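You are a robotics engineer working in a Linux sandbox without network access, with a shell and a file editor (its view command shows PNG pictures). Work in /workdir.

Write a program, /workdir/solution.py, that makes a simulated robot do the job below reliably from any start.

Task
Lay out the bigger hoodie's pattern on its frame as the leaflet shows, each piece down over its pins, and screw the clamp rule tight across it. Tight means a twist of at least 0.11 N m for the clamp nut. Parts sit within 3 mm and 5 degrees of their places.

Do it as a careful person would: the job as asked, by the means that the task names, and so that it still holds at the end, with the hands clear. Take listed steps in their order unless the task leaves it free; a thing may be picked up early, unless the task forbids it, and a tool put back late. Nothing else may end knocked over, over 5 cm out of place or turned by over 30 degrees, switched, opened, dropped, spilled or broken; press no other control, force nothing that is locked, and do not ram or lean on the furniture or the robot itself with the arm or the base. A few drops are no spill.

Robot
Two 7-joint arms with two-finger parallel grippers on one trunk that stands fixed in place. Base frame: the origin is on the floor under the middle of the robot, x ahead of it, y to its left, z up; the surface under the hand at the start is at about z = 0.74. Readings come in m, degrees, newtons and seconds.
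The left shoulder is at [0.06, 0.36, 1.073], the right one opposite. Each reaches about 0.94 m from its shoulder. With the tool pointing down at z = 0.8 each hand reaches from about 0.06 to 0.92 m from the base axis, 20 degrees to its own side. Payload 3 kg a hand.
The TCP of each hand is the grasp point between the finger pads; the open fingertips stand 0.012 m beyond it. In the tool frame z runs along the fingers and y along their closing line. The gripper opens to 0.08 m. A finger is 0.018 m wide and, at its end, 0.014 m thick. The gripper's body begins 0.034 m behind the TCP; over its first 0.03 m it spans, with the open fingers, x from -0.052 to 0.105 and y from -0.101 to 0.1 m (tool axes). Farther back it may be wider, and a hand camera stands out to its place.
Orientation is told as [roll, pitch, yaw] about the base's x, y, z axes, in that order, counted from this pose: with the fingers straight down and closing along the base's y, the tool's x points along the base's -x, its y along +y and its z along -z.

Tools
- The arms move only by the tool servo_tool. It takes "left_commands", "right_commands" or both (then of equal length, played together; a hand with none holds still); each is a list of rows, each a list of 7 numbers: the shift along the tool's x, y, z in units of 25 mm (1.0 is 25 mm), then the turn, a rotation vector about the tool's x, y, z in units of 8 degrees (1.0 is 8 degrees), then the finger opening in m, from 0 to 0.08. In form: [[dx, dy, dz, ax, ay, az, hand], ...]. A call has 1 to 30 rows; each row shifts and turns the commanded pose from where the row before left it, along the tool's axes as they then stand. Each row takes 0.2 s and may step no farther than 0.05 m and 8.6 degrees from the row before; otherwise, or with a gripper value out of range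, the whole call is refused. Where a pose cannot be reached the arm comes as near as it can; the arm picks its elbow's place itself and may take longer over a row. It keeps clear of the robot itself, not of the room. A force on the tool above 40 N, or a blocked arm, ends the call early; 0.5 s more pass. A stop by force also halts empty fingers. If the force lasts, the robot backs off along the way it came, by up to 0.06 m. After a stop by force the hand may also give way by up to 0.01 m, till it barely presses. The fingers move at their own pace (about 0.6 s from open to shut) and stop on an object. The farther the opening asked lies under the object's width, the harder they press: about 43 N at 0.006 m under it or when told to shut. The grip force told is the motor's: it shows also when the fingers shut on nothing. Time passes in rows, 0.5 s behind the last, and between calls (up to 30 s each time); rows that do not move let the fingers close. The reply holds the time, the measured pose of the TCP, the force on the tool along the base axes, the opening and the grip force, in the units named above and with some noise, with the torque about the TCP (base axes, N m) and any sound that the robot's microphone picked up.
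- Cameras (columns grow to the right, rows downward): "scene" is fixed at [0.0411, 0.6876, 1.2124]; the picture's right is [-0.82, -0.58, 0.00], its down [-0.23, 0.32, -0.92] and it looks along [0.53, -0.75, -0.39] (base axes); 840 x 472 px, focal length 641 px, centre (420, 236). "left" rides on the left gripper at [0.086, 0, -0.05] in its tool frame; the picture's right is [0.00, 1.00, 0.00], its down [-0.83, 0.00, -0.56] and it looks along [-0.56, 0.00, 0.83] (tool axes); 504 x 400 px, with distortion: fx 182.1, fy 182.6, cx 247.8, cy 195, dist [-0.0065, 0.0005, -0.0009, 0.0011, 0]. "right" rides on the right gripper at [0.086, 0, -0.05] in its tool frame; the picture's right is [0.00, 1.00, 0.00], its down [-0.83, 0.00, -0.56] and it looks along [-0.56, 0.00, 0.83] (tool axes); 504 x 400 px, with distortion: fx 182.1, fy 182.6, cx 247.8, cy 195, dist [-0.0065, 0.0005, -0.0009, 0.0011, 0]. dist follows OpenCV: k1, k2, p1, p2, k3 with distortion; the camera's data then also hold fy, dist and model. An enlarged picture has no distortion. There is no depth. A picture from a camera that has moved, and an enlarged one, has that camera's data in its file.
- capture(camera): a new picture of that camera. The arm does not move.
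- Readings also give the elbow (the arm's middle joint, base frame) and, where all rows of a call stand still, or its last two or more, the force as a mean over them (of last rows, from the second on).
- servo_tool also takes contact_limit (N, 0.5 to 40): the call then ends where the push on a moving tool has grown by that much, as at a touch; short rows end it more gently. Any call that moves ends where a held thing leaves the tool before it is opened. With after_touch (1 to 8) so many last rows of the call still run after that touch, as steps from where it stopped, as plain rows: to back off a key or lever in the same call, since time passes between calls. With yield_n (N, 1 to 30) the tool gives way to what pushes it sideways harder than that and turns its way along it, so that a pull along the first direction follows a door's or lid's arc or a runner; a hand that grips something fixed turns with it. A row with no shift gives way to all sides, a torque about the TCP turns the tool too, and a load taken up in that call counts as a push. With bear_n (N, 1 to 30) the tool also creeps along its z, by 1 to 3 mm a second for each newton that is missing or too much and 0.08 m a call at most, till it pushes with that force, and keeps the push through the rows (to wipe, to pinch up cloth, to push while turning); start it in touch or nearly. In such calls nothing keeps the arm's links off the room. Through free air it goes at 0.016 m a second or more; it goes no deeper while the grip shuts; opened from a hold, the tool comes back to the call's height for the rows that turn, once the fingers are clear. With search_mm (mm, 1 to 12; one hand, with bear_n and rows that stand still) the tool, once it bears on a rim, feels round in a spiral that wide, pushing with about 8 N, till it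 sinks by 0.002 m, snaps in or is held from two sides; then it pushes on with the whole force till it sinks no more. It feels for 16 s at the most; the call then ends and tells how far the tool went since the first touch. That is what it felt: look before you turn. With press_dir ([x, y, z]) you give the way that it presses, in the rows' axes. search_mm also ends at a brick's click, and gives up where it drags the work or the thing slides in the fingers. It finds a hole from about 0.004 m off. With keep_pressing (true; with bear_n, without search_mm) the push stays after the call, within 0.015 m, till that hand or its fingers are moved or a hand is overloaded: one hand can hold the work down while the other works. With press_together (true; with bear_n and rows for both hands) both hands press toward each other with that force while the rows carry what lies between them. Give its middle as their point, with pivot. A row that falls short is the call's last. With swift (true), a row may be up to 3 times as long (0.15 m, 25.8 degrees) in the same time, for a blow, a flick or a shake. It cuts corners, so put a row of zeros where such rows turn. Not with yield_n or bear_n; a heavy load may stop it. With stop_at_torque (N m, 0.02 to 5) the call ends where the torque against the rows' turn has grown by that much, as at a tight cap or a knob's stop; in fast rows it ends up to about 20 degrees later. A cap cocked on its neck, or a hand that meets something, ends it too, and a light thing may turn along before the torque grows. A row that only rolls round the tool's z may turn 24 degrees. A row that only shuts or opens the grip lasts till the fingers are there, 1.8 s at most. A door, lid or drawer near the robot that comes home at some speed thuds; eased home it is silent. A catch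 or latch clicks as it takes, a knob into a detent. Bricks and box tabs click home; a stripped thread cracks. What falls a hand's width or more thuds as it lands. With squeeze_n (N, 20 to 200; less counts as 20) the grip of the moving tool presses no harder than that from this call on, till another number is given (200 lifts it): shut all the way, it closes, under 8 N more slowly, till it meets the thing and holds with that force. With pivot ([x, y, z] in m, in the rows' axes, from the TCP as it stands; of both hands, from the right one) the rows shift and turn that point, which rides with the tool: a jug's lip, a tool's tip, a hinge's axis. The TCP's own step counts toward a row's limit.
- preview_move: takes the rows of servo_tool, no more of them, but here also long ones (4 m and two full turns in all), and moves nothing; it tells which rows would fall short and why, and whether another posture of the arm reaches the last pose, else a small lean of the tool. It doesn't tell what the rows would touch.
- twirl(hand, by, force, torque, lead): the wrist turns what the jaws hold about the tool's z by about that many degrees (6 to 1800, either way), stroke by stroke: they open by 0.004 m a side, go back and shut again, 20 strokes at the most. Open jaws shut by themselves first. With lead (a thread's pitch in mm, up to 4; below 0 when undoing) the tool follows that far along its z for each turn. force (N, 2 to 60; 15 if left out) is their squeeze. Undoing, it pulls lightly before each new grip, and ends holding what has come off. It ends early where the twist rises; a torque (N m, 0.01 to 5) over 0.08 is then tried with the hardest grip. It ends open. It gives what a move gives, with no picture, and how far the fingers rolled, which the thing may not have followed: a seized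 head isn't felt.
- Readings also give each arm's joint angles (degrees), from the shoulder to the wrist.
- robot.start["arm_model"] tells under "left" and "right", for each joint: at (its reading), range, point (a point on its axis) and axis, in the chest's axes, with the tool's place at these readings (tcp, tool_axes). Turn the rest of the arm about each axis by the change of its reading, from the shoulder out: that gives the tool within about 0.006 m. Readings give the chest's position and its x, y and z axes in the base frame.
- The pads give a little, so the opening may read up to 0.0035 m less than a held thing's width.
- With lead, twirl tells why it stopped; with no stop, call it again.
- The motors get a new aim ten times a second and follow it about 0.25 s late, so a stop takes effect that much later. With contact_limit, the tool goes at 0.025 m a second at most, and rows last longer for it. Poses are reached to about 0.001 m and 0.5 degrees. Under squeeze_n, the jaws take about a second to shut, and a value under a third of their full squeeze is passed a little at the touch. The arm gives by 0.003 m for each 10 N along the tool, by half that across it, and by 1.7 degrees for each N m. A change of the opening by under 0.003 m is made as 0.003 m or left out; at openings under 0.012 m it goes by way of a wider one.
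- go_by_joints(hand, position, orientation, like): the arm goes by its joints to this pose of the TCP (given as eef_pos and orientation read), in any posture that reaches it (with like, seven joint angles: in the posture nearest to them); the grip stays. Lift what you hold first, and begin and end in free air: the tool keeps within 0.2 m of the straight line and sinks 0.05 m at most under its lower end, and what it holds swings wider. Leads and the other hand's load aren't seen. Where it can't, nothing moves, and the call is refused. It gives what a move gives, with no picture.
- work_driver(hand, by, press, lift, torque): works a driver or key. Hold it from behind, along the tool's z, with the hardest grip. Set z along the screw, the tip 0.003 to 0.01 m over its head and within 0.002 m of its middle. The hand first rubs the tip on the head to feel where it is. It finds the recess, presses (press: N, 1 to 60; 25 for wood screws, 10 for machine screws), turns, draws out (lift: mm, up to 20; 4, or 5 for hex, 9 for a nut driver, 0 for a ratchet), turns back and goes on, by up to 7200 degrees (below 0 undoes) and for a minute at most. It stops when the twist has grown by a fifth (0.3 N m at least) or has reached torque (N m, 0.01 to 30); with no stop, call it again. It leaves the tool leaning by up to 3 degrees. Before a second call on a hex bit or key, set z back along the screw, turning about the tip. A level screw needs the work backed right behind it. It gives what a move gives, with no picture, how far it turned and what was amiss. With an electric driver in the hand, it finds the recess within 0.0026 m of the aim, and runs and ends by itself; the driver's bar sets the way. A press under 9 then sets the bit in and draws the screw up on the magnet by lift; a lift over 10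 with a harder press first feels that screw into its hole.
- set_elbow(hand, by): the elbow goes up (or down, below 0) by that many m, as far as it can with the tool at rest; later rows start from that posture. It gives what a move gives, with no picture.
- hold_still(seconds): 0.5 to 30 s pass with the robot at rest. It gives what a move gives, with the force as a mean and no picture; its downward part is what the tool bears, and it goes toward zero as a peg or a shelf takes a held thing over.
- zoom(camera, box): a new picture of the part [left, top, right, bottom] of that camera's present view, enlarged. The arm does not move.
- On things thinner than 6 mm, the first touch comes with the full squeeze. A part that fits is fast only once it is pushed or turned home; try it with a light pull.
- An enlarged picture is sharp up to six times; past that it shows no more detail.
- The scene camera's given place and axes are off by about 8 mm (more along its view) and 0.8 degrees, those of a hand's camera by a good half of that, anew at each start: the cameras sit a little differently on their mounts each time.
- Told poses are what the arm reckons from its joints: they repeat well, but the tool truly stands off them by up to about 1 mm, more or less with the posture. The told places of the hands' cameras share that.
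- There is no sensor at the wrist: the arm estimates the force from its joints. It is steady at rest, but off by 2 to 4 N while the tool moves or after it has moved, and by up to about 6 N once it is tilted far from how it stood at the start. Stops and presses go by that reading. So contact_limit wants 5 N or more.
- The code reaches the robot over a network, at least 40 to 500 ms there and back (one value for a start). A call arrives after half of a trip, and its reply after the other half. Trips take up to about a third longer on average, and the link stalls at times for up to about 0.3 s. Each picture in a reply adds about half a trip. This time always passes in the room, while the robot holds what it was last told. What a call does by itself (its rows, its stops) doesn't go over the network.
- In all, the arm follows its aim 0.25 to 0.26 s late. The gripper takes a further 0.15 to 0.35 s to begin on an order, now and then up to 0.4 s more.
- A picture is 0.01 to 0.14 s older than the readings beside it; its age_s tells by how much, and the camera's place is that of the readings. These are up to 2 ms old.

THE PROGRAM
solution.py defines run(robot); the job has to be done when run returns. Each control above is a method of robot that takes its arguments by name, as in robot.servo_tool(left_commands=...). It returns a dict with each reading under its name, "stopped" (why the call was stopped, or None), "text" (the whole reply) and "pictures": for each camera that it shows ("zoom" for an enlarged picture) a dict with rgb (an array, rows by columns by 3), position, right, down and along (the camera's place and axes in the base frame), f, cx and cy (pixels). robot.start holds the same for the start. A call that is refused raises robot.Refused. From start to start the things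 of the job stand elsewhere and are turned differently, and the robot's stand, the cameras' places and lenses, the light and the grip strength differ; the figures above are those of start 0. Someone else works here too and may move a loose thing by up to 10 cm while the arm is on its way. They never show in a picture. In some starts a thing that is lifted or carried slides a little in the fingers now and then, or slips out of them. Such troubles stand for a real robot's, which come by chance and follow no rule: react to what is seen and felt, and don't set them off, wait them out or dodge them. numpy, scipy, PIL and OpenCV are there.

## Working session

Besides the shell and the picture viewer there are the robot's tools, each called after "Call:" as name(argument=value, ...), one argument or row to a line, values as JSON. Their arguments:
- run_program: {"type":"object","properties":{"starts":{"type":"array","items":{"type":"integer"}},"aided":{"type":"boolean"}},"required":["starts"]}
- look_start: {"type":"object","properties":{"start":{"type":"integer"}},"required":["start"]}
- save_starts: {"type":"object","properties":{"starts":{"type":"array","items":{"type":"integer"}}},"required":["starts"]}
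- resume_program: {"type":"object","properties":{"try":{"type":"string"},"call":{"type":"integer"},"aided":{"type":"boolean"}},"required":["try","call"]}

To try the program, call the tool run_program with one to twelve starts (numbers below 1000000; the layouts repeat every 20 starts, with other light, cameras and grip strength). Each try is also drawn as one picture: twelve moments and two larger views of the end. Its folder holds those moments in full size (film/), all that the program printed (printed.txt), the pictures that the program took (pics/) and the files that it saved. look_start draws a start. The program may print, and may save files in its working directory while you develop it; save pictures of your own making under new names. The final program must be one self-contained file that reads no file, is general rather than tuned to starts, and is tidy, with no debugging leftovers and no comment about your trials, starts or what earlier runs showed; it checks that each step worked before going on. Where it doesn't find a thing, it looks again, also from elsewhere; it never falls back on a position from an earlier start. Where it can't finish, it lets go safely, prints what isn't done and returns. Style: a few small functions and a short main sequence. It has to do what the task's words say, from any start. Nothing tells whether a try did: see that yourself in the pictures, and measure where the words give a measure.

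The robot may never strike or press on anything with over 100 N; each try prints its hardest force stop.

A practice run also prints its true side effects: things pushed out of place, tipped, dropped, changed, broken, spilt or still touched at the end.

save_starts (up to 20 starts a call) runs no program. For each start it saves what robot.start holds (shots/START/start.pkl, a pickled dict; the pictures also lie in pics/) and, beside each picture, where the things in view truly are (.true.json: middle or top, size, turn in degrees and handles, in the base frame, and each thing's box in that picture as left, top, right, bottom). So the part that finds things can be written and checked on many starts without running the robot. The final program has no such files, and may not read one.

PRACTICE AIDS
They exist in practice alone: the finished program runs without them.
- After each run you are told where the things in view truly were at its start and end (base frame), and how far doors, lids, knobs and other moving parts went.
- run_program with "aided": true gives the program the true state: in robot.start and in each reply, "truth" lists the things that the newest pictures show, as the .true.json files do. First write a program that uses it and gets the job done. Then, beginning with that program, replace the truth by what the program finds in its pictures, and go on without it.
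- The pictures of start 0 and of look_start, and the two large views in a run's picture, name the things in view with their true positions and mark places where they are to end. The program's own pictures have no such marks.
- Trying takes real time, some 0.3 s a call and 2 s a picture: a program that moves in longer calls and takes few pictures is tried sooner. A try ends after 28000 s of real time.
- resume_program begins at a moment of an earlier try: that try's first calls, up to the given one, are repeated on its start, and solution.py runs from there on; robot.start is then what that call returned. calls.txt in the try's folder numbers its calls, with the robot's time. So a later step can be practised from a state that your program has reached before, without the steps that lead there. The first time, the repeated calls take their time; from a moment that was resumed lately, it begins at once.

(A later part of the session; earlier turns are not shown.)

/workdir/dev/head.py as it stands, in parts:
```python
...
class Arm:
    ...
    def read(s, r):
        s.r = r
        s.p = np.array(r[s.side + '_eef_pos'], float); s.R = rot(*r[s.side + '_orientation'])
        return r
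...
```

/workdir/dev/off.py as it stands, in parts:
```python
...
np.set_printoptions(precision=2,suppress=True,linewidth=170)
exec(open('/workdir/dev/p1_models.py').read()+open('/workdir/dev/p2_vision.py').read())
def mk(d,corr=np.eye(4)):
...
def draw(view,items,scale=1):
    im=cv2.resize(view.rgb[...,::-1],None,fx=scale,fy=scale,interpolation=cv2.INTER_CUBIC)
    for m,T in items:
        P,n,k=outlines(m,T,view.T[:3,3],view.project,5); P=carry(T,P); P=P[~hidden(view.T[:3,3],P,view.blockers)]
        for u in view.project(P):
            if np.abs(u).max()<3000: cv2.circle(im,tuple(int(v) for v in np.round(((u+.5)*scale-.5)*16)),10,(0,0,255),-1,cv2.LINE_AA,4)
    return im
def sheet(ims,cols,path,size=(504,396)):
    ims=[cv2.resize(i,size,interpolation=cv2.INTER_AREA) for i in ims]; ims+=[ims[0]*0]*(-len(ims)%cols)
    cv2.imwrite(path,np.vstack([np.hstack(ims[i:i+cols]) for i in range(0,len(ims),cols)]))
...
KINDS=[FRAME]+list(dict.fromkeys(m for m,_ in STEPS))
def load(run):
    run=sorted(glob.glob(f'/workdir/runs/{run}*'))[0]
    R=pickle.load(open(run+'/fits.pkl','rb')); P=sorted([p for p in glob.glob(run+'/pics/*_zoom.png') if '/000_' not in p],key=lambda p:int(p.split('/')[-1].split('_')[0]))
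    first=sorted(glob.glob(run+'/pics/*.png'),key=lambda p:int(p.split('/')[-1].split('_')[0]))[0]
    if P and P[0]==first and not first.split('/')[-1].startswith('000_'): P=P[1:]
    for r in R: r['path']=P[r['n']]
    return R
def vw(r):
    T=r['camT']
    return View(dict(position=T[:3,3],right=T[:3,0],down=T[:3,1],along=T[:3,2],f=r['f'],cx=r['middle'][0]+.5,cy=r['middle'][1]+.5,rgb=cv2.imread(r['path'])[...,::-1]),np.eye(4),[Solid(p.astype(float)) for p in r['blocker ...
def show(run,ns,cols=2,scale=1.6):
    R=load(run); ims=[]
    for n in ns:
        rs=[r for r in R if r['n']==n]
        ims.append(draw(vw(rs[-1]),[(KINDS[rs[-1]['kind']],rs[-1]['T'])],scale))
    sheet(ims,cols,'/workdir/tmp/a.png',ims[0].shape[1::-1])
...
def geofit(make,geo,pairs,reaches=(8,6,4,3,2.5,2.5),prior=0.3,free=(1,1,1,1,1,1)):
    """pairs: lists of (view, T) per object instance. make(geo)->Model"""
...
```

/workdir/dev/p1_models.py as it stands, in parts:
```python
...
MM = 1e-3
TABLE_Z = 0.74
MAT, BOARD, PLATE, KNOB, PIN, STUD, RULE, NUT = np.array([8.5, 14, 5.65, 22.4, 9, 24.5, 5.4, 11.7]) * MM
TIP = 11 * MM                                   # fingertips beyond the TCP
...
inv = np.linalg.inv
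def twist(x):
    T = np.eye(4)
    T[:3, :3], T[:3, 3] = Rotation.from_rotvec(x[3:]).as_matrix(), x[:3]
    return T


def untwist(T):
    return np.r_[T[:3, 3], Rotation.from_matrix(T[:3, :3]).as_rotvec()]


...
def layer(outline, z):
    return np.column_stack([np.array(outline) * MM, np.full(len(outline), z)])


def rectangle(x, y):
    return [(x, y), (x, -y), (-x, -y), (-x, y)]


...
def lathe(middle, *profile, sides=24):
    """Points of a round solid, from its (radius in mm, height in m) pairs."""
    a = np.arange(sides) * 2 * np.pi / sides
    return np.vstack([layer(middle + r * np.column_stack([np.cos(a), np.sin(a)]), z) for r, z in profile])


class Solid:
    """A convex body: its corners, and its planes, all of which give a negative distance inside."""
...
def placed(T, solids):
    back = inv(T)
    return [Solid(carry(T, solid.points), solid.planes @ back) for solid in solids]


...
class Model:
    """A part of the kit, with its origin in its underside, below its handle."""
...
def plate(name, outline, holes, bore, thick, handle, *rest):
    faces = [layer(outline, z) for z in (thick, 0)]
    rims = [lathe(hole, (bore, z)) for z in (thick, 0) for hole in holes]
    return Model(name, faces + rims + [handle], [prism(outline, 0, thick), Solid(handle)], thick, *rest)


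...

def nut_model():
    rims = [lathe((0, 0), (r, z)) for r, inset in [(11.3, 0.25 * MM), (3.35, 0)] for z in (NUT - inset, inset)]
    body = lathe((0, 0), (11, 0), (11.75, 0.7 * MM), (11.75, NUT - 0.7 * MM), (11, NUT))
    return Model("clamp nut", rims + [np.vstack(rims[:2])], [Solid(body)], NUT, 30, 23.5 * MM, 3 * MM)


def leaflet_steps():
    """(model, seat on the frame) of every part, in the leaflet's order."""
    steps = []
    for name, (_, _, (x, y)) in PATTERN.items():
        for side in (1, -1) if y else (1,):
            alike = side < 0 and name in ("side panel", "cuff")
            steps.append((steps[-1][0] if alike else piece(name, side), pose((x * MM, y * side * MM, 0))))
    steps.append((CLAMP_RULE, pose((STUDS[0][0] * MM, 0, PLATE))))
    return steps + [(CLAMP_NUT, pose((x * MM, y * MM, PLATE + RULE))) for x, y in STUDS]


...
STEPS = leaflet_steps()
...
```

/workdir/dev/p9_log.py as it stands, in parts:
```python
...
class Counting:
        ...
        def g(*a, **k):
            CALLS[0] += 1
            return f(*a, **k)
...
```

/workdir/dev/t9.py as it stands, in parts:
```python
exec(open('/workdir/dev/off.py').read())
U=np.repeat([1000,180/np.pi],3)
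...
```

```bash
cd /workdir; L=runs/014_start0/log.txt; grep -E "seen|ground" $L | cut -c1-110 | head -24; grep -E "^[0-9]+ [a-z]|down|lies" $L | grep -v CHECK | cut -c1-150 | tail -90
```

```text
17 ground ([-193.1 -347.1 -122.5] [75.2 436.9 -22.5]) ([323.1 347.1 -14.0] [311.2 686.9 37.5])
20   seen hood half 1.00 0.95 [82.1 228.0 -10.8] 0.14 3.19
25   seen yoke 0.99 0.99 [3.3 214.9 -11.2] 0.09 2.72
27   seen cuff 0.95 0.83 [-38.0 407.2 -19.9] 0.11 2.57
28   seen sleeve 0.93 0.90 [-2.4 305.4 -10.3] 0.45 3.27
31   seen hem band 0.95 0.85 [-144.3 -62.4 -9.7] 0.81 3.19
32   seen clamp rule 0.88 0.84 [-177.7 4.4 -10.0] 6.78 2.84
34   seen side panel 0.98 0.89 [-116.4 235.2 -12.2] 0.50 1.55
35   seen hood gusset 0.97 0.84 [-109.4 189.5 -11.8] 0.49 2.10
36   seen clamp nut 1.00 0.85 [-189.1 183.3 -9.9] 2.32 3.69
38   seen front 0.95 0.83 [-128.6 305.0 -14.3] 1.58 -1.13
42   seen centre strip 0.98 0.99 [-137.4 -271.9 -13.3] 0.43 0.45
43   seen sleeve 0.95 0.91 [-124.0 -215.1 -14.0] 0.70 -0.25
45   seen side panel 0.98 0.96 [-153.4 -343.7 -13.9] 0.26 -0.05
47   seen clamp nut 0.79 0.63 [-75.6 -463.3 -16.8] 2.71 5.17
50   seen hood half 0.90 0.80 [-29.8 -227.8 -13.4] 0.24 0.46
51   seen front 0.99 0.93 [49.9 -215.2 -14.1] 0.71 -0.39
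53   seen cuff 0.92 0.89 [-36.7 -299.9 -13.7] 0.53 0.14
54   seen neck insert 0.98 0.97 [21.4 -301.9 -13.5] 0.30 0.34
56   seen clamp nut 0.89 0.66 [-73.9 -462.9 -20.2] 3.32 1.71
60   seen yoke 0.99 0.98 [91.1 -300.2 -13.7] 0.25 0.18
64   seen clamp nut 0.63 0.32 [66.8 141.9 32.3] 84.18 20.83
76   seen clamp nut 0.99 0.96 [-125.4 138.5 -12.3] 67.49 -8.87
82   seen clamp nut 0.99 0.78 [-128.7 -147.5 -8.7] 68.53 -5.35
89 hood gusset 219.60
97   down [0.5 -0.4 0.2 -0.3 -0.0 -0.2] (-0.30 0.30 1.00)
99   lies [0.0 -0.3 0.2 0.0 -1.2 -0.1]
99 neck insert 253.70
107   down [0.3 0.2 -0.0 0.1 -0.3 -0.5] (-1.70 1.50 1.30)
109   lies [0.1 -0.4 -0.0 -0.1 0.3 0.8]
109 centre strip 290.40
119   down [0.2 -0.3 0.3 0.6 -0.3 0.5] (-0.90 0.60 0.70)
121   lies [-0.1 0.1 0.6 -0.1 -0.7 0.4]
121 front 323.30
131   down [0.5 0.1 0.7 -0.1 0.1 0.1] (-0.40 1.30 -1.40)
133   lies [0.3 0.2 0.2 -0.3 0.3 0.2]
133 front 358.80
141   down [-0.5 0.1 0.6 -0.3 0.1 0.3] (-3.00 -0.10 2.80)
143   lies [-0.1 0.2 0.4 -0.1 0.2 0.3]
143 hood half 393.70
151   down [-0.1 0.2 0.3 -0.5 0.0 0.2] (0.00 0.40 0.20)
153   lies [-0.3 -0.3 0.1 -0.2 0.2 0.2]
153 hood half 429.20
163   down [0.2 0.3 0.3 -0.4 0.2 -0.0] (-2.40 -2.70 2.60)
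165   lies [0.3 0.1 -0.0 0.2 0.1 -0.4]
165 yoke 469.90
175 move failed left stopped in row 7 (left hand): the force on the tool changed by as much as was asked; the commanded pose now li [0.6 1.4 -8.2 -0.3
175   down [0.5 -0.0 8.4 0.2 -0.9 0.5] (-1.20 0.80 1.80)
177   down [0.4 0.2 0.9 0.2 0.5 -0.8] (-0.80 1.20 2.20)
179   lies [0.4 -0.1 0.4 -0.1 0.1 0.2]
179 yoke 513.40
182 move failed right None [-2.9 -0.6 0.7 -0.1 -0.3 -0.0] (-21.90 47.50 25.30 100.30 -30.00 39.10 -102.00)
187   down [0.4 -0.7 0.7 -0.1 -0.3 0.2] (0.10 1.60 -0.60)
189   lies [0.3 -0.2 0.0 -0.0 -0.3 -0.1]
189 hem band 551.60
199   down [0.5 -0.7 0.3 -0.0 -0.1 0.2] (0.00 2.20 -0.30)
201   lies [0.6 -0.2 0.5 -0.1 -0.8 -0.1]
201 side panel 588.00
209   down [0.3 0.1 0.2 -0.3 0.2 -0.2] (-0.40 -0.40 0.30)
211   lies [-0.2 0.2 0.6 -0.4 0.4 -0.4]
211 side panel 622.10
219   down [-0.2 -0.1 0.8 -0.5 -0.0 0.1] (-0.30 1.10 -0.50)
221   lies [-0.1 0.2 -0.0 -0.1 0.1 0.1]
221 cuff 658.80
229   down [-0.1 0.1 1.4 0.6 -0.5 0.0] (-0.10 -0.40 0.20)
231   lies [-0.2 -0.1 0.8 -0.3 -0.0 0.0]
231 cuff 694.80
243   down [0.3 0.2 1.0 -0.1 0.2 -0.0] (2.20 2.20 2.20)
245   lies [0.2 0.4 0.8 0.2 -0.2 0.0]
245 sleeve 737.50
253   down [-0.2 -0.4 1.3 -1.6 -0.2 -0.1] (0.30 2.70 4.20)
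255   lies [-0.1 -0.3 0.9 -0.8 0.3 -0.1]
255 sleeve 772.00
263   down [-0.8 0.2 0.9 -0.7 0.5 -0.3] (0.70 1.30 -0.30)
265   lies [-0.3 -0.1 0.6 0.4 0.2 0.0]
265 clamp rule 806.10
267 move failed right stopped in row 8 (right hand): the force on the tool changed by as much as was asked; the commanded pose now l [0.4 -1.2 -0.0 -0
269 clamp rule 820.60
269 move failed left None [1.2 -2.4 -1.8 0.1 0.5 -0.1] (-85.80 -35.40 133.90 124.50 43.40 37.20 17.20)
271 clamp rule 827.30
285 move failed right stopped in row 6 (right hand): the force on the tool changed by as much as was asked; the commanded pose now l [-1.3 1.3 -19.9 -
285   down [-0.7 -0.5 20.1 -0.1 -0.1 -0.0] (-0.90 1.00 -1.50)
289 move failed right stopped in row 6 (right hand): the force on the tool changed by as much as was asked; the commanded pose now l [-0.7 -0.2 -19.9 
289   down [-0.3 -0.2 20.0 -0.1 -0.1 -0.1] (-1.00 0.10 -1.20)
291 move failed right stopped in row 5 (right hand): the force on the tool changed by as much as was asked; the commanded pose now l [-0.6 -0.2 -20.3 
291   down [-0.7 -0.4 19.8 -0.0 -0.2 0.1] (1.10 1.60 -2.20)
291 move failed right stopped in row 7 (right hand): the force on the tool changed by as much as was asked; the commanded pose now l [0.3 -0.1 -2.6 -0
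295 clamp rule 923.40
309 move failed right stopped in row 7 (right hand): the force on the tool changed by as much as was asked; the commanded pose now l [-0.2 -0.7 -2.3 0
313 clamp rule 990.60
327 move failed right stopped in row 6 (right hand): the force on the tool changed by as much as was asked; the commanded pose now l [-1.4 -0.0 -18.4 
327   down [-0.2 0.6 19.8 0.0 -0.0 0.1] (0.20 0.80 -1.40)
331 move failed right stopped in row 6 (right hand): the force on the tool changed by as much as was asked; the commanded pose now l [0.3 -0.9 -18.4 0
331   down [-0.3 -0.9 18.7 -0.3 -0.3 -0.1] (-0.60 2.00 -1.50)
343 clamp rule 1089.00
357 move failed right stopped in row 6 (right hand): the force on the tool changed by as much as was asked; the commanded pose now l [-1.6 0.7 -20.7 0
357   down [-1.0 0.1 19.7 0.3 -0.1 0.0] (0.40 0.30 -2.70)
359   down [1.0 0.0 1.8 0.1 -0.2 -0.2] (-0.80 -0.60 4.10)
361   lies [-1.2 0.1 0.8 -0.1 1.2 0.2]
361 clamp nut 1144.20
361 move failed right None [0.7 -1.0 3.1 -0.4 0.0 -0.2] (-50.90 -39.70 38.70 151.70 26.80 64.00 -32.00)
367 move failed left stopped in row 4 (left hand): the force on the tool changed by as much as was asked; the commanded pose now li [-0.9 0.8 -4.6 -0.
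369 clamp nut 1187.80
372 clamp nut 1201.60
377 clamp nut 1223.60
383 move failed left stopped in row 6 (left hand): the force on the tool changed by as much as was asked; the commanded pose now li [0.6 1.2 -4.8 -0.1
387 clamp nut 1271.10
395 move failed left stopped in row 5 (left hand): the force on the tool changed by as much as was asked; the commanded pose now li [0.2 0.7 -4.4 0.1 
399 clamp nut 1320.40
405 clamp nut 1342.30
411 move failed left stopped in row 5 (left hand): the force on the tool changed by as much as was asked; the commanded pose now li [-0.0 -0.9 -4.3 -0
415 clamp nut 1390.50
421 move failed left stopped in row 6 (left hand): the force on the tool changed by as much as was asked; the commanded pose now li [0.1 0.6 -4.6 0.1 
425 clamp nut 1440.10
```

View /workdir/runs/014_start0/film.png

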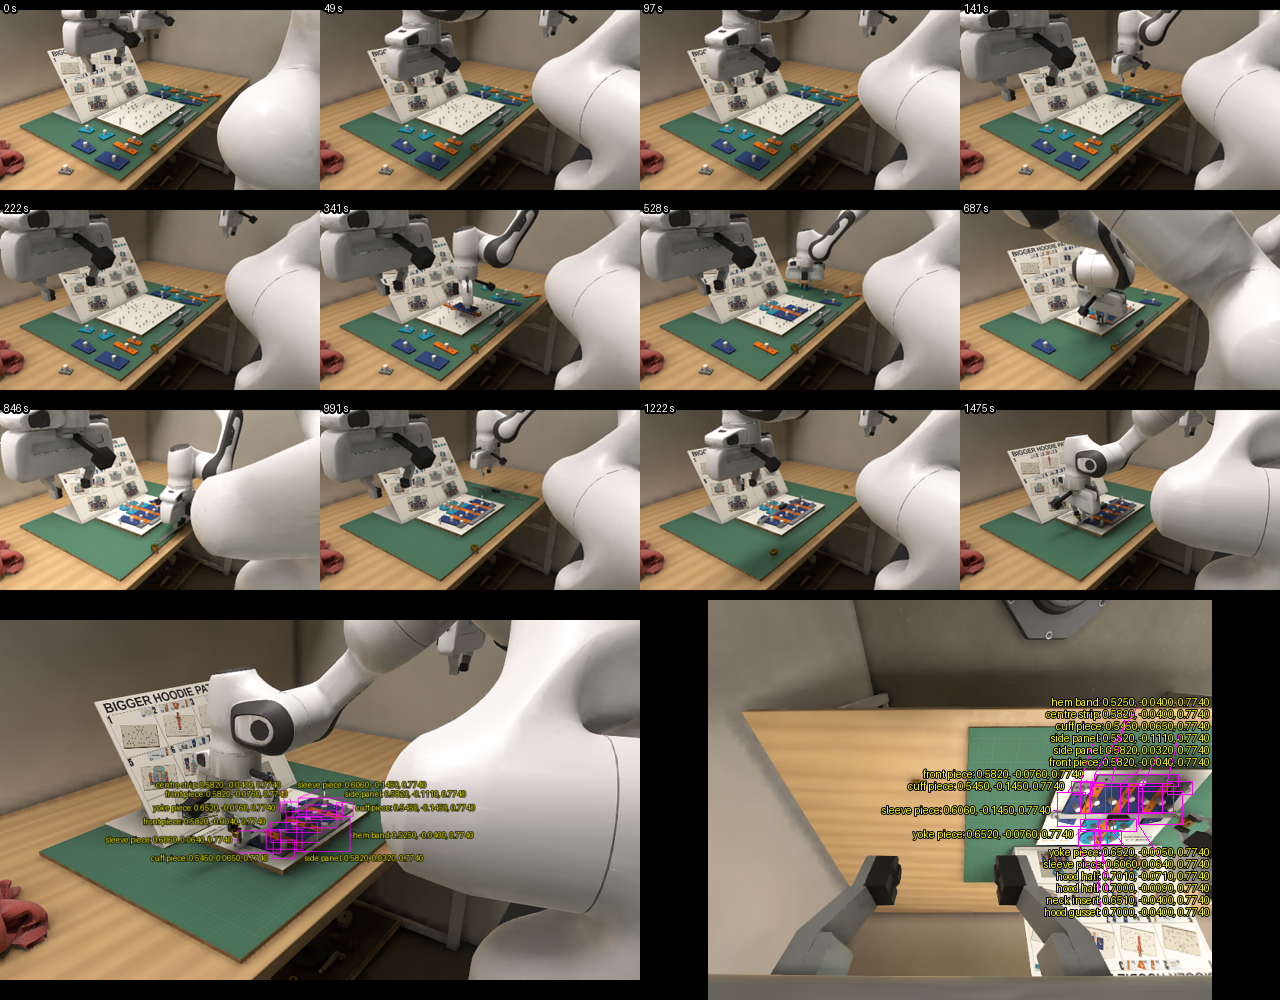

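```bash
cd /workdir; L=runs/014_start0/log.txt; awk '$1>=265 && $1<=285' $L | cut -c1-250 | sed 's/stopped in row.*li \[/STOP [/; s/stopped in row.*now l \[/STOP [/'; echo; awk '$1>=361 && $1<=377' $L | cut -c1-250 | sed 's/stopped in row.*li \[/STOP [/'; tail -3 $L
```

```text
265   frame 0.75 [-0.0 0.1 0.0 -0.1 -0.1 0.0]
265   lies [-0.3 -0.1 0.6 0.4 0.2 0.0]
265 CHECKPOINT 16 call 743
265 clamp rule 806.10
265   plan 0.73 right ([-0.1 -6.8 0.2] [-0.1 0.0 0.0])
266   track 0.93 [-1.4 0.4 -3.4 0.1 5.1 -0.1]
267   track 0.86 [-0.1 0.5 -0.1 0.1 0.9 0.0]
267   both  0.85 [0.0 0.4 -0.2 0.0 0.6 0.0]
267 move failed right STOP [0.4 -1.2 -0.0 -0.0 -0.7 -0.2] (3.90 32.90 30.70 132.70 -46.70 23.60 73.80)
268   track 0.91 [-0.2 0.1 -0.0 -0.1 0.3 -0.1]
269   frame 0.70 [1.2 0.4 3.7 -0.1 -0.2 0.1]
269 clamp rule 820.60
269   plan 0.84 left ([-0.1 -0.8 -0.0] [-0.2 -0.2 0.1])
269 move failed left None [1.2 -2.4 -1.8 0.1 0.5 -0.1] (-85.80 -35.40 133.90 124.50 43.40 37.20 17.20)
270   track 0.96 [1.1 -0.7 2.6 -0.1 1.3 0.1]
271   frame 0.75 [0.2 -0.1 0.1 0.1 0.0 -0.0]
271 clamp rule 827.30
271   plan 0.86 right ([0.2 -0.5 180.0] [-0.1 -0.2 0.1])
272   track 0.91 [-1.1 0.7 -2.2 0.2 0.5 -0.1]
273   track 0.83 [0.5 0.2 -0.2 -0.0 -0.9 0.0]
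273   both  0.79 [-0.1 0.4 -0.6 -0.1 -0.4 0.1]
274   track 0.70 [3.0 1.0 2.1 0.9 -0.0 -1.2]
274   both  0.71 [-0.5 -0.1 -0.3 0.2 1.4 -0.1]
274   width 43.50 42.40
275   held 0.75 [-0.7 -0.8 0.3 -0.2 0.7 0.2] [-0.5 0.4 19.0]
276   held 0.80 [1.7 2.0 0.8 -0.1 -2.0 0.2] [1.2 -1.6 18.2]
277   frame 0.89 [-1.2 -0.2 -3.7 0.0 0.2 -0.1]
277   miss [1.7 1.5 4.3]
278   held 0.82 [0.5 -1.1 0.5 0.4 -0.7 -0.5] [1.7 -0.5 17.7]
279   frame 0.74 [0.1 -0.2 -0.1 0.0 -0.1 -0.1]
279   miss [1.0 1.7 1.7]
280   held 0.82 [0.1 -0.2 -0.3 0.1 0.2 -0.1] [1.8 -0.3 17.9]
281   frame 0.74 [0.1 -0.1 0.0 0.0 0.0 0.0]
281   miss [1.3 0.3 1.1]
282   held 0.83 [0.1 1.5 0.5 -0.3 -0.2 0.3] [1.9 -1.9 17.4]
283   frame 0.75 [-0.0 0.3 0.1 0.0 -0.0 -0.0]
283   miss [1.8 2.2 1.6]
284   held 0.84 [-0.0 0.1 -0.3 0.0 -0.0 0.0] [1.9 -1.9 17.8]
285   frame 0.73 [-0.2 0.2 -0.1 -0.0 0.0 0.0]
285   miss [0.2 0.1 0.6]
285 move failed right STOP [-1.3 1.3 -19.9 -0.2 -0.1 -0.3] (34.30 38.20 -4.50 105.80 2.90 34.40 28.60)
285   down [-0.7 -0.5 20.1 -0.1 -0.1 -0.0] (-0.90 1.00 -1.50)

361   frame 0.74 [-0.7 -0.2 -0.2 0.0 -0.1 -0.1]
361   lies [-1.2 0.1 0.8 -0.1 1.2 0.2]
361 CHECKPOINT 17 call 1060
361 clamp nut 1144.20
361 move failed right None [0.7 -1.0 3.1 -0.4 0.0 -0.2] (-50.90 -39.70 38.70 151.70 26.80 64.00 -32.00)
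361   plan 0.31 left ([-1.1 2.1 12.6] [0.1 -0.1 -90.1])
362   track 0.82 [0.2 -0.4 0.6 0.0 -0.4 -1.0]
363   track 0.84 [1.6 -0.2 -1.0 0.9 -0.9 -0.3]
363   both  0.71 [-0.2 -0.1 0.3 0.1 0.1 -0.3]
364   track 0.79 [2.7 0.0 -1.3 0.8 -1.3 0.9]
364   both  0.68 [-0.1 0.2 0.2 0.2 -0.1 -1.0]
364   width 22.70 43.20
365   held 0.84 [2.6 0.0 -1.7 0.5 -1.3 -0.2] [-2.6 -0.3 16.0]
366   held 0.82 [-0.6 0.7 0.2 -0.1 -0.1 0.4] [-2.0 0.5 15.9]
367   frame 0.53 [0.3 -0.4 0.7 0.4 -0.2 0.2]
367   plan 0.13 left ([-0.4 1.5 -0.0])
367 move failed left STOP [-0.9 0.8 -4.6 -0.2 0.0 -0.0] (-103.60 -34.70 134.30 140.50 61.30 28.90 -22.20)
368   track 0.88 [-1.0 -0.6 0.2 -0.5 1.3 -0.7]
369   frame 0.76 [0.8 -0.7 -0.4 0.2 0.3 0.1]
369 clamp nut 1187.80
369   plan 0.31 left ([-0.3 1.3 0.2] [-0.2 0.1 -89.9])
370   track 0.63 [-0.8 -0.1 1.4 -4.1 -3.7 1.2]
371   track 0.79 [-2.1 -0.3 3.1 -4.4 -3.5 -2.1]
372   frame 0.80 [-1.1 0.5 0.8 -0.4 -0.4 -0.2]
372 clamp nut 1201.60
372   plan 0.29 left ([-3.0 -4.2 -29.5] [0.2 -0.3 -90.2])
373   track 0.54 [-2.1 3.9 0.7 5.0 1.8 0.1]
374   track 0.78 [0.1 2.7 -2.8 5.5 4.2 -0.8]
375   frame 0.66 [-0.0 -0.1 -0.4 0.2 0.1 0.1]
377   seen clamp nut 1.00 0.86 [-151.0 240.2 -9.8] 2.56 3.74
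377 clamp nut 1223.60
377   plan 0.33 left ([-0.3 2.5 45.5] [0.1 -0.2 -90.0])
435   frame 0.70 [0.6 0.2 0.8 -0.3 -0.3 0.2]
435   miss [0.4 0.5 0.4]
435 CHECKPOINT nut call 1308
```

```bash
cd /workdir; python3 - <<'E'
exec(open('dev/off.py').read())
show('014',[266,267,274,284,285,361],3,1.3)
E
```

```text
(no output)
```

View /workdir/tmp/a.png

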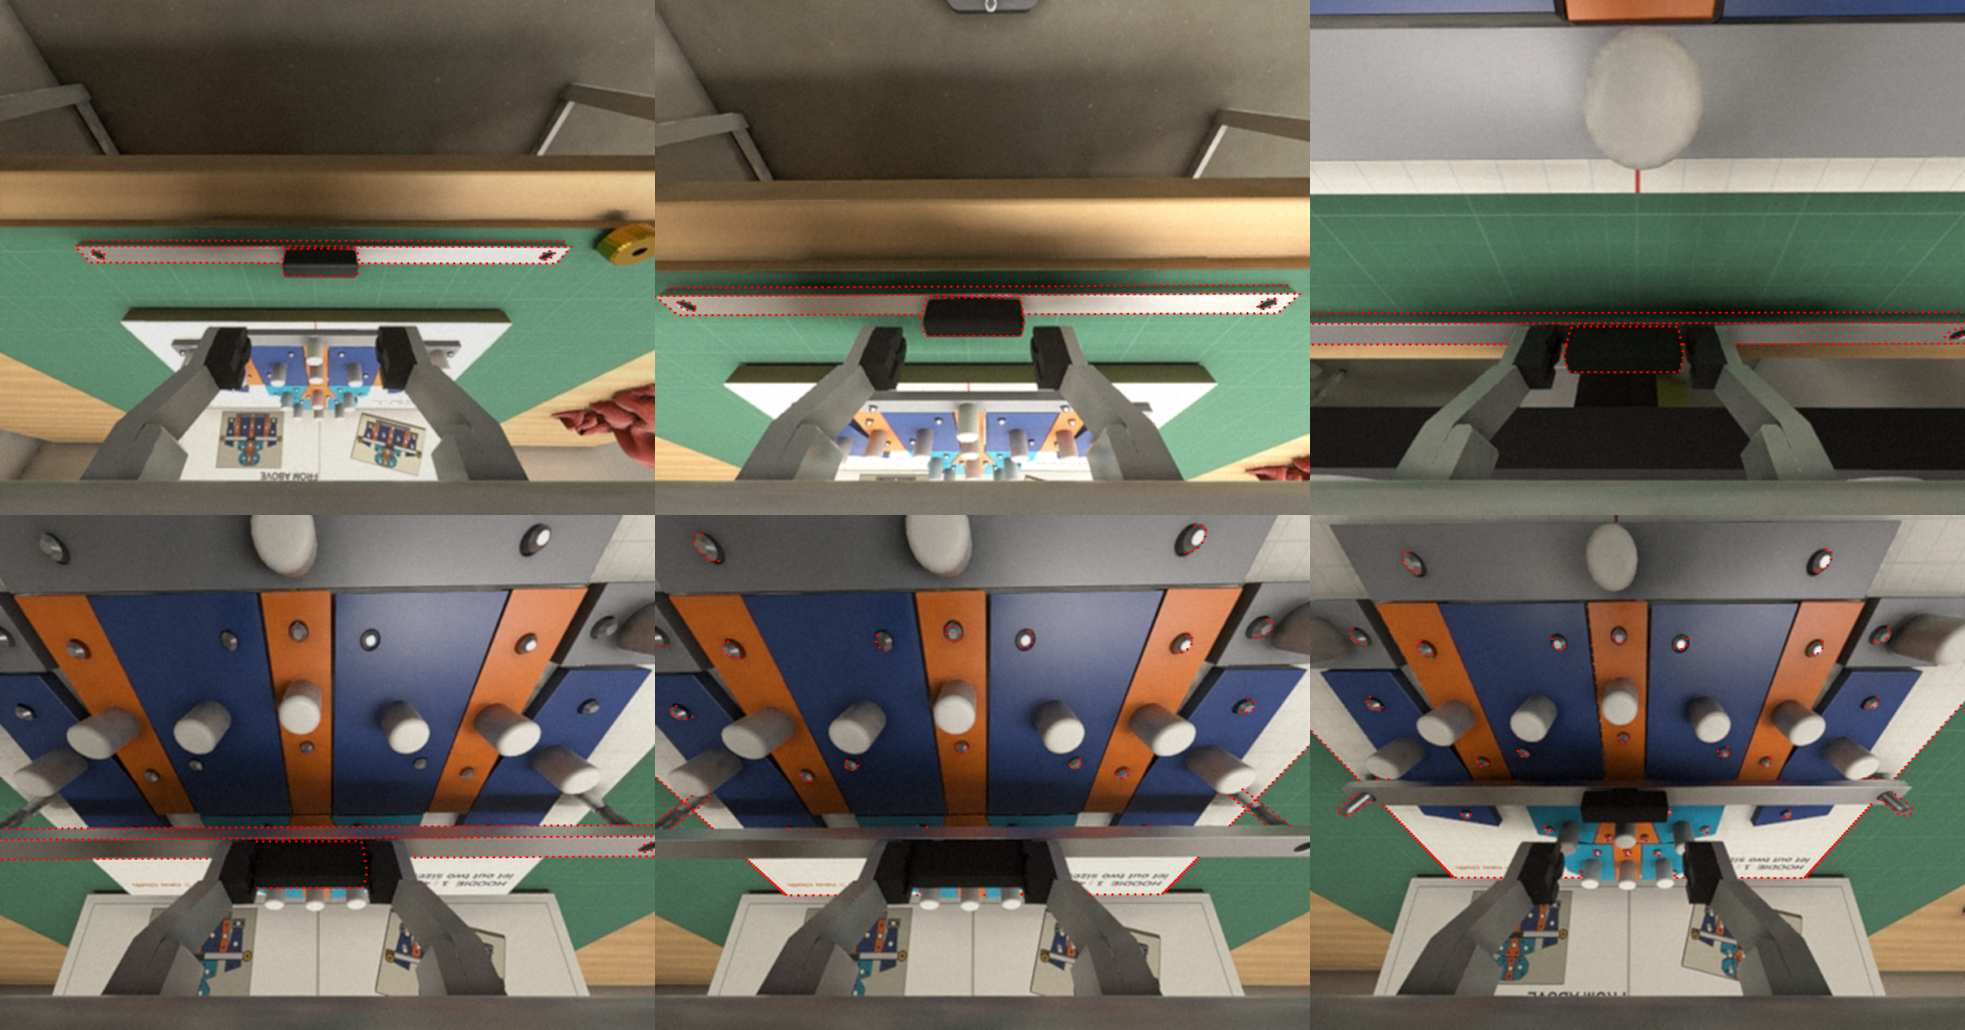

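```bash
cd /workdir; python3 - <<'E'
exec(open('dev/off.py').read())
show('014',[362,364,366,367,370,434],3,1.3)
E
```

```text
(no output)
```

View /workdir/tmp/a.png

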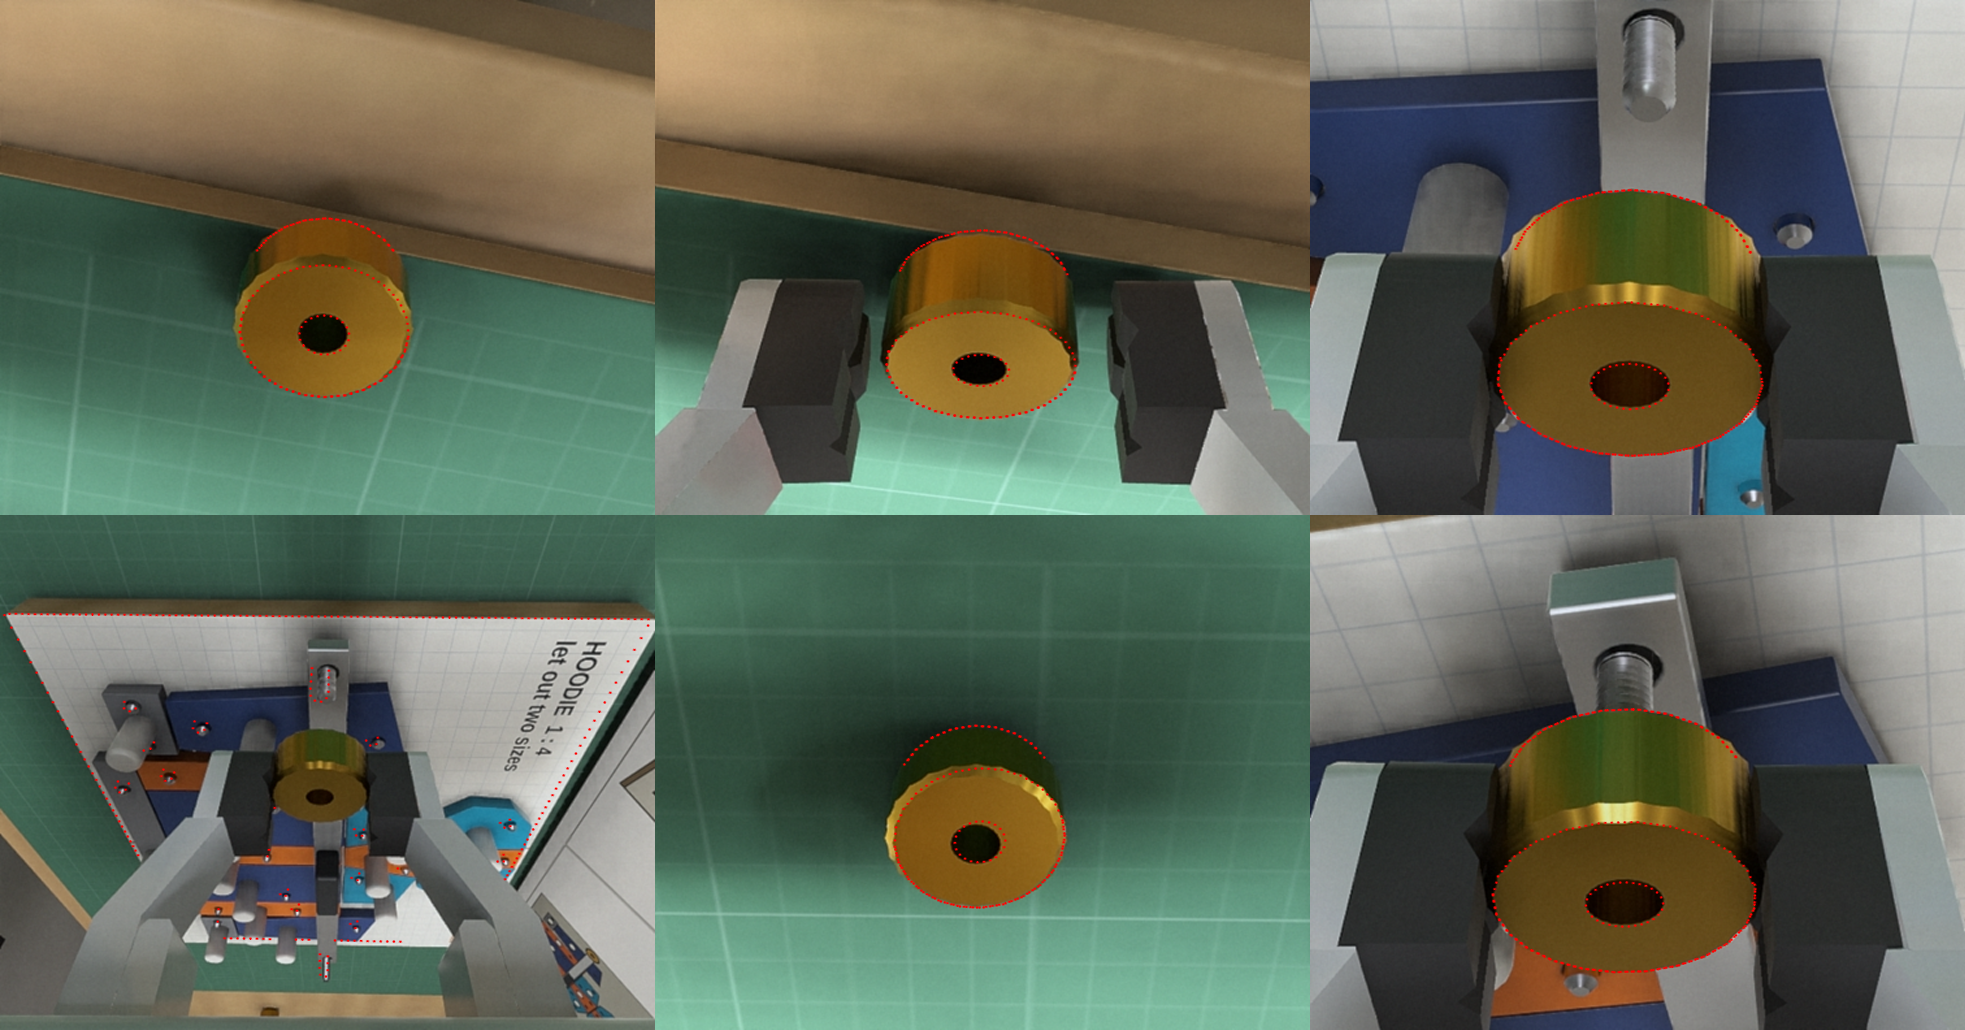

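```bash
cd /workdir; awk '$1>=377 && $1<=435' runs/014_start0/log.txt | grep -E "both|width|plan" | cut -c1-90 | tr '\n' '|' | cut -c1-1500; cat > dev/t10.py <<'E'
exec(open('/workdir/dev/off.py').read())
R=load('014'); U=np.repeat([1000,180/np.pi],3)
def groups(kind):
    G={}
    for r in R:
        if r['kind']==kind and len(r['ns'])==2 and r['args']==((4,6),) and r['q']>0.6:
            G.setdefault(r['ns'][1],{})[r['n']]=r
    return [[(vw(r),g[max(g)]['T']) for r in g.values()] for g in G.values() if len(g)==3]
pairs=groups(len(KINDS)-1); print(len(pairs))
def make(g):
    rt,rs,c,H,rh,cb=g
    rims=[lathe((0,0),(r,z*MM)) for r in (rt,rh) for z in (H,0)]
    body=lathe((0,0),(rt,0),(rs,cb*MM),(rs,(H-c)*MM),(rt,H*MM))
    return Model('n',rims+[body],[Solid(body)],H*MM)
geo,per,med=geofit(make,[11.0,11.9,0.9,11.7,3.3,0.9],pairs,reaches=(4,3,2.5,2.5)); print(geo,med); print(per/MM)
m=make(geo)
sheet([draw(v,[(m,T@twist(per[i]))],1.3) for i in (0,2) for v,T in pairs[i]],3,'tmp/a.png',(655,515))
pairs=groups(len(KINDS)-2); print(len(pairs))
def make(g):
    t,W,L,hr,hd,a,b,h=g
    handle=np.vstack([layer(rectangle(a-i,b-j),(t+z)*MM) for i,j,z in [(1,1,0),(0,1,1),(1,0,1),(0,1,h-1),(1,0,h-1),(1,1,h)]])
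    return plate('r',rectangle(W,L),[(0,hd),(0,-hd)],hr,t*MM,handle)
geo,per,med=geofit(make,[5.4,7,150,3.75,140,6,22,13.5],pairs,reaches=(4,3,2.5,2.5)); print(geo,med); print(per/MM)
E
python3 dev/t10.py
```

```text
377   plan 0.33 left ([-0.3 2.5 45.5] [0.1 -0.2 -90.0])|379   both  0.81 [0.2 -0.0 -0.1 0.5 -0.3 -0.4]|380   both  0.74 [-0.1 -0.1 0.2 -0.1 -0.1 -0.9]|380   width 22.30 43.20|383   plan 0.21 left ([-0.0 1.0 -0.0])|387   plan 0.32 left ([-2.3 -0.8 -60.6] [0.1 -0.1 -90.0])|389   both  0.67 [-0.6 0.8 1.1 0.7 -0.1 1.3]|390   both  0.67 [-0.0 0.0 0.1 -0.5 0.4 -0.5]|390   width 22.50 42.70|395   plan 0.18 left ([-0.3 1.9 -0.0])|399   plan 0.35 left ([-1.1 -2.3 -104.4] [0.1 -0.2 -90.0])|401   both  0.63 [0.7 1.1 1.5 0.3 -0.9 -0.2]|405   plan 0.39 left ([1.0 -2.4 -149.1] [0.2 -0.1 -90.0])|407   both  0.80 [0.1 -0.1 0.1 -0.2 0.1 -0.6]|408   both  0.77 [-0.0 0.0 0.1 -0.1 0.2 -0.6]|408   width 22.50 42.60|411   plan 0.19 left ([-0.1 1.1 -0.0])|415   plan 0.46 left ([1.8 -1.7 -174.8] [0.2 -0.1 -100.0])|417   both  0.87 [-0.2 -0.0 -0.2 0.1 0.3 0.1]|418   both  0.78 [0.2 0.0 0.2 0.1 0.1 -0.4]|418   width 22.70 42.80|421   plan 0.23 left ([-0.1 0.6 -0.0])|425   plan 0.56 left ([1.1 2.3 75.0] [0.2 -0.1 -100.0])|427   both  0.89 [-0.1 -0.1 0.2 0.2 0.1 0.0]|428   both  0.70 [-0.2 -0.4 0.6 -0.2 -0.0 0.3]|428   width 22.90 43.20|
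6
[11.1  12.06  1.22 11.07  3.3   1.08] 0.38341467677872454
[[  0.15  -0.13   0.41  11.13 -13.02  44.25]
 [  0.01  -0.06   0.45   9.09 -11.06   4.81]
 [  0.11  -0.03   0.51 -14.09 -12.31  57.82]
 [  0.07  -0.02   0.51  -8.35  12.49  15.32]
 [ -0.02  -0.11   0.46  -1.3   16.24   9.06]
 [  0.02   0.04   0.42  10.6  -10.45   6.35]]
4
[  7.91   7.   149.9    3.15 139.81   6.19  21.51  13.86] 0.27341110570596394
[[  0.43  -0.09  -2.19  -0.73 -13.51   1.08]
 [ -0.     0.06  -2.65  -0.87  -2.27  -0.57]
 [  0.63   0.43  -3.     0.18 -11.47   0.65]
 [  0.     0.09  -2.38   0.05  -6.39  -1.58]]
```

View /workdir/tmp/a.png

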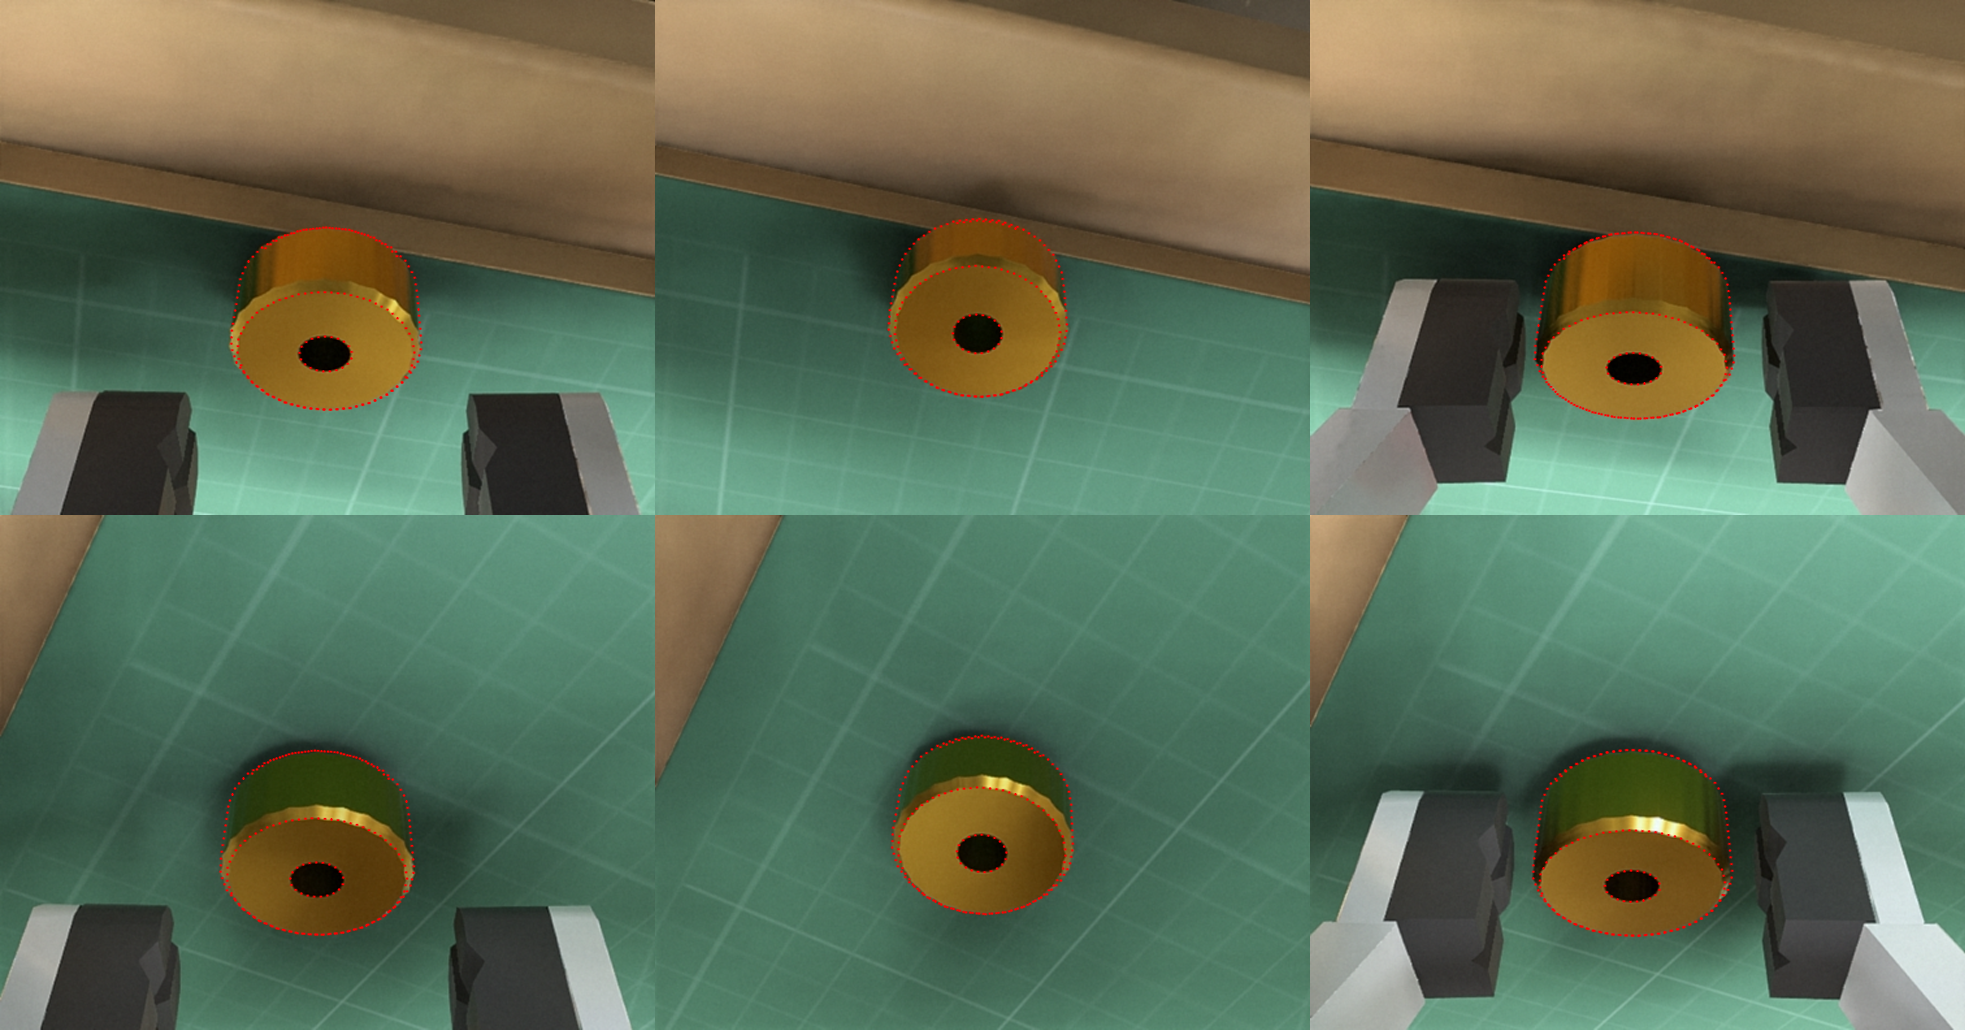

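```bash
cd /workdir; python3 - <<'E'
s=open('dev/p1_models.py').read()
a=s.index("def nut_model"); b=s.index("def leaflet_steps")
s=s[:a]+'''def nut_model():
    rims = [lathe((0, 0), (r, z)) for r in (11.1, 3.3) for z in (NUT, 0)]
    body = lathe((0, 0), (11.1, 0), (12.05, 1.15 * MM), (12.05, NUT - 1.15 * MM), (11.1, NUT))
    return Model("clamp nut", rims + [body], [Solid(body)], NUT, 30, 24 * MM, 3 * MM)


'''+s[b:]
s=s.replace("24.5, 5.4, 11.7]","24.5, 7.9, 11.05]")
open('dev/p1_models.py','w').write(s)
E
cat > dev/t11.py <<'E'
exec(open('/workdir/dev/off.py').read())
R=load('014'); U=np.repeat([1000,180/np.pi],3)
last=lambda n:[r for r in R if r['n']==n][-1]
print([(n,last(n)['kind'],round(last(n)['q'],2)) for n in range(429,436)])
seat=STEPS[16][1]; vs=[]
for n in (430,432,434):
    F=last(n+1)['T']; print(untwist(inv(last(435)['T'])@F)*U)
    v=vw(last(n)); v.blockers+=placed(last(n)['T'],CLAMP_NUT.solids)+placed(F,POSTS[:2]); vs.append((v,F@seat))
    v=vw(last(n+1)); v.blockers=v.blockers[:8]+placed(last(n)['T'],CLAMP_NUT.solids)+placed(F,POSTS[:2]); vs.append((v,F@seat))
for n in (360,):
    F=last(n+1)['T']; v=vw(last(n)); v.blockers+=placed(F,POSTS[:2]);vs.append((v,F@seat))
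def make(g):
    t,W,L,hr,hd,a,b,h=g
    handle=np.vstack([layer(rectangle(a-i,b-j),(t+z)*MM) for i,j,z in [(1,1,0),(0,1,1),(1,0,1),(0,1,h-1),(1,0,h-1),(1,1,h)]])
    return plate('r',rectangle(W,L),[(0,hd),(0,-hd)],hr,t*MM,handle)
geo,per,med=geofit(make,[7.9,7,150,3.75,140,6,22,13.5],[vs],reaches=(8,6,4,3,2.5,2.5),free=(1,1,0,0,0,1)); print(geo,med); print(per/MM)
m=make(geo); ims=[]
for v,T in [vs[i] for i in (0,4,1)]:
    im=draw(v,[(m,T@twist(per[0])),(FRAME,T@inv(seat))],1.3); ims.append(im)
sheet(ims,3,'tmp/a.png',(655,515))
E
python3 dev/t11.py
```

```text
[(429, 16, 0.86), (430, 16, 0.86), (431, 0, 0.56), (432, 16, 0.81), (433, 0, 0.68), (434, 16, 0.84), (435, 0, 0.7)]
[-1.51 -0.87 -2.29  0.44  0.63 -0.43]
[-0.61 -0.21 -0.79  0.27  0.26 -0.21]
[ 0.  0.  0. -0. -0.  0.]
[  6.4    7.08 149.02   2.76 138.39   5.64  21.36  14.01] 0.41175466348313194
[[ 0.9   0.08  0.    0.   -0.    2.2 ]]
```

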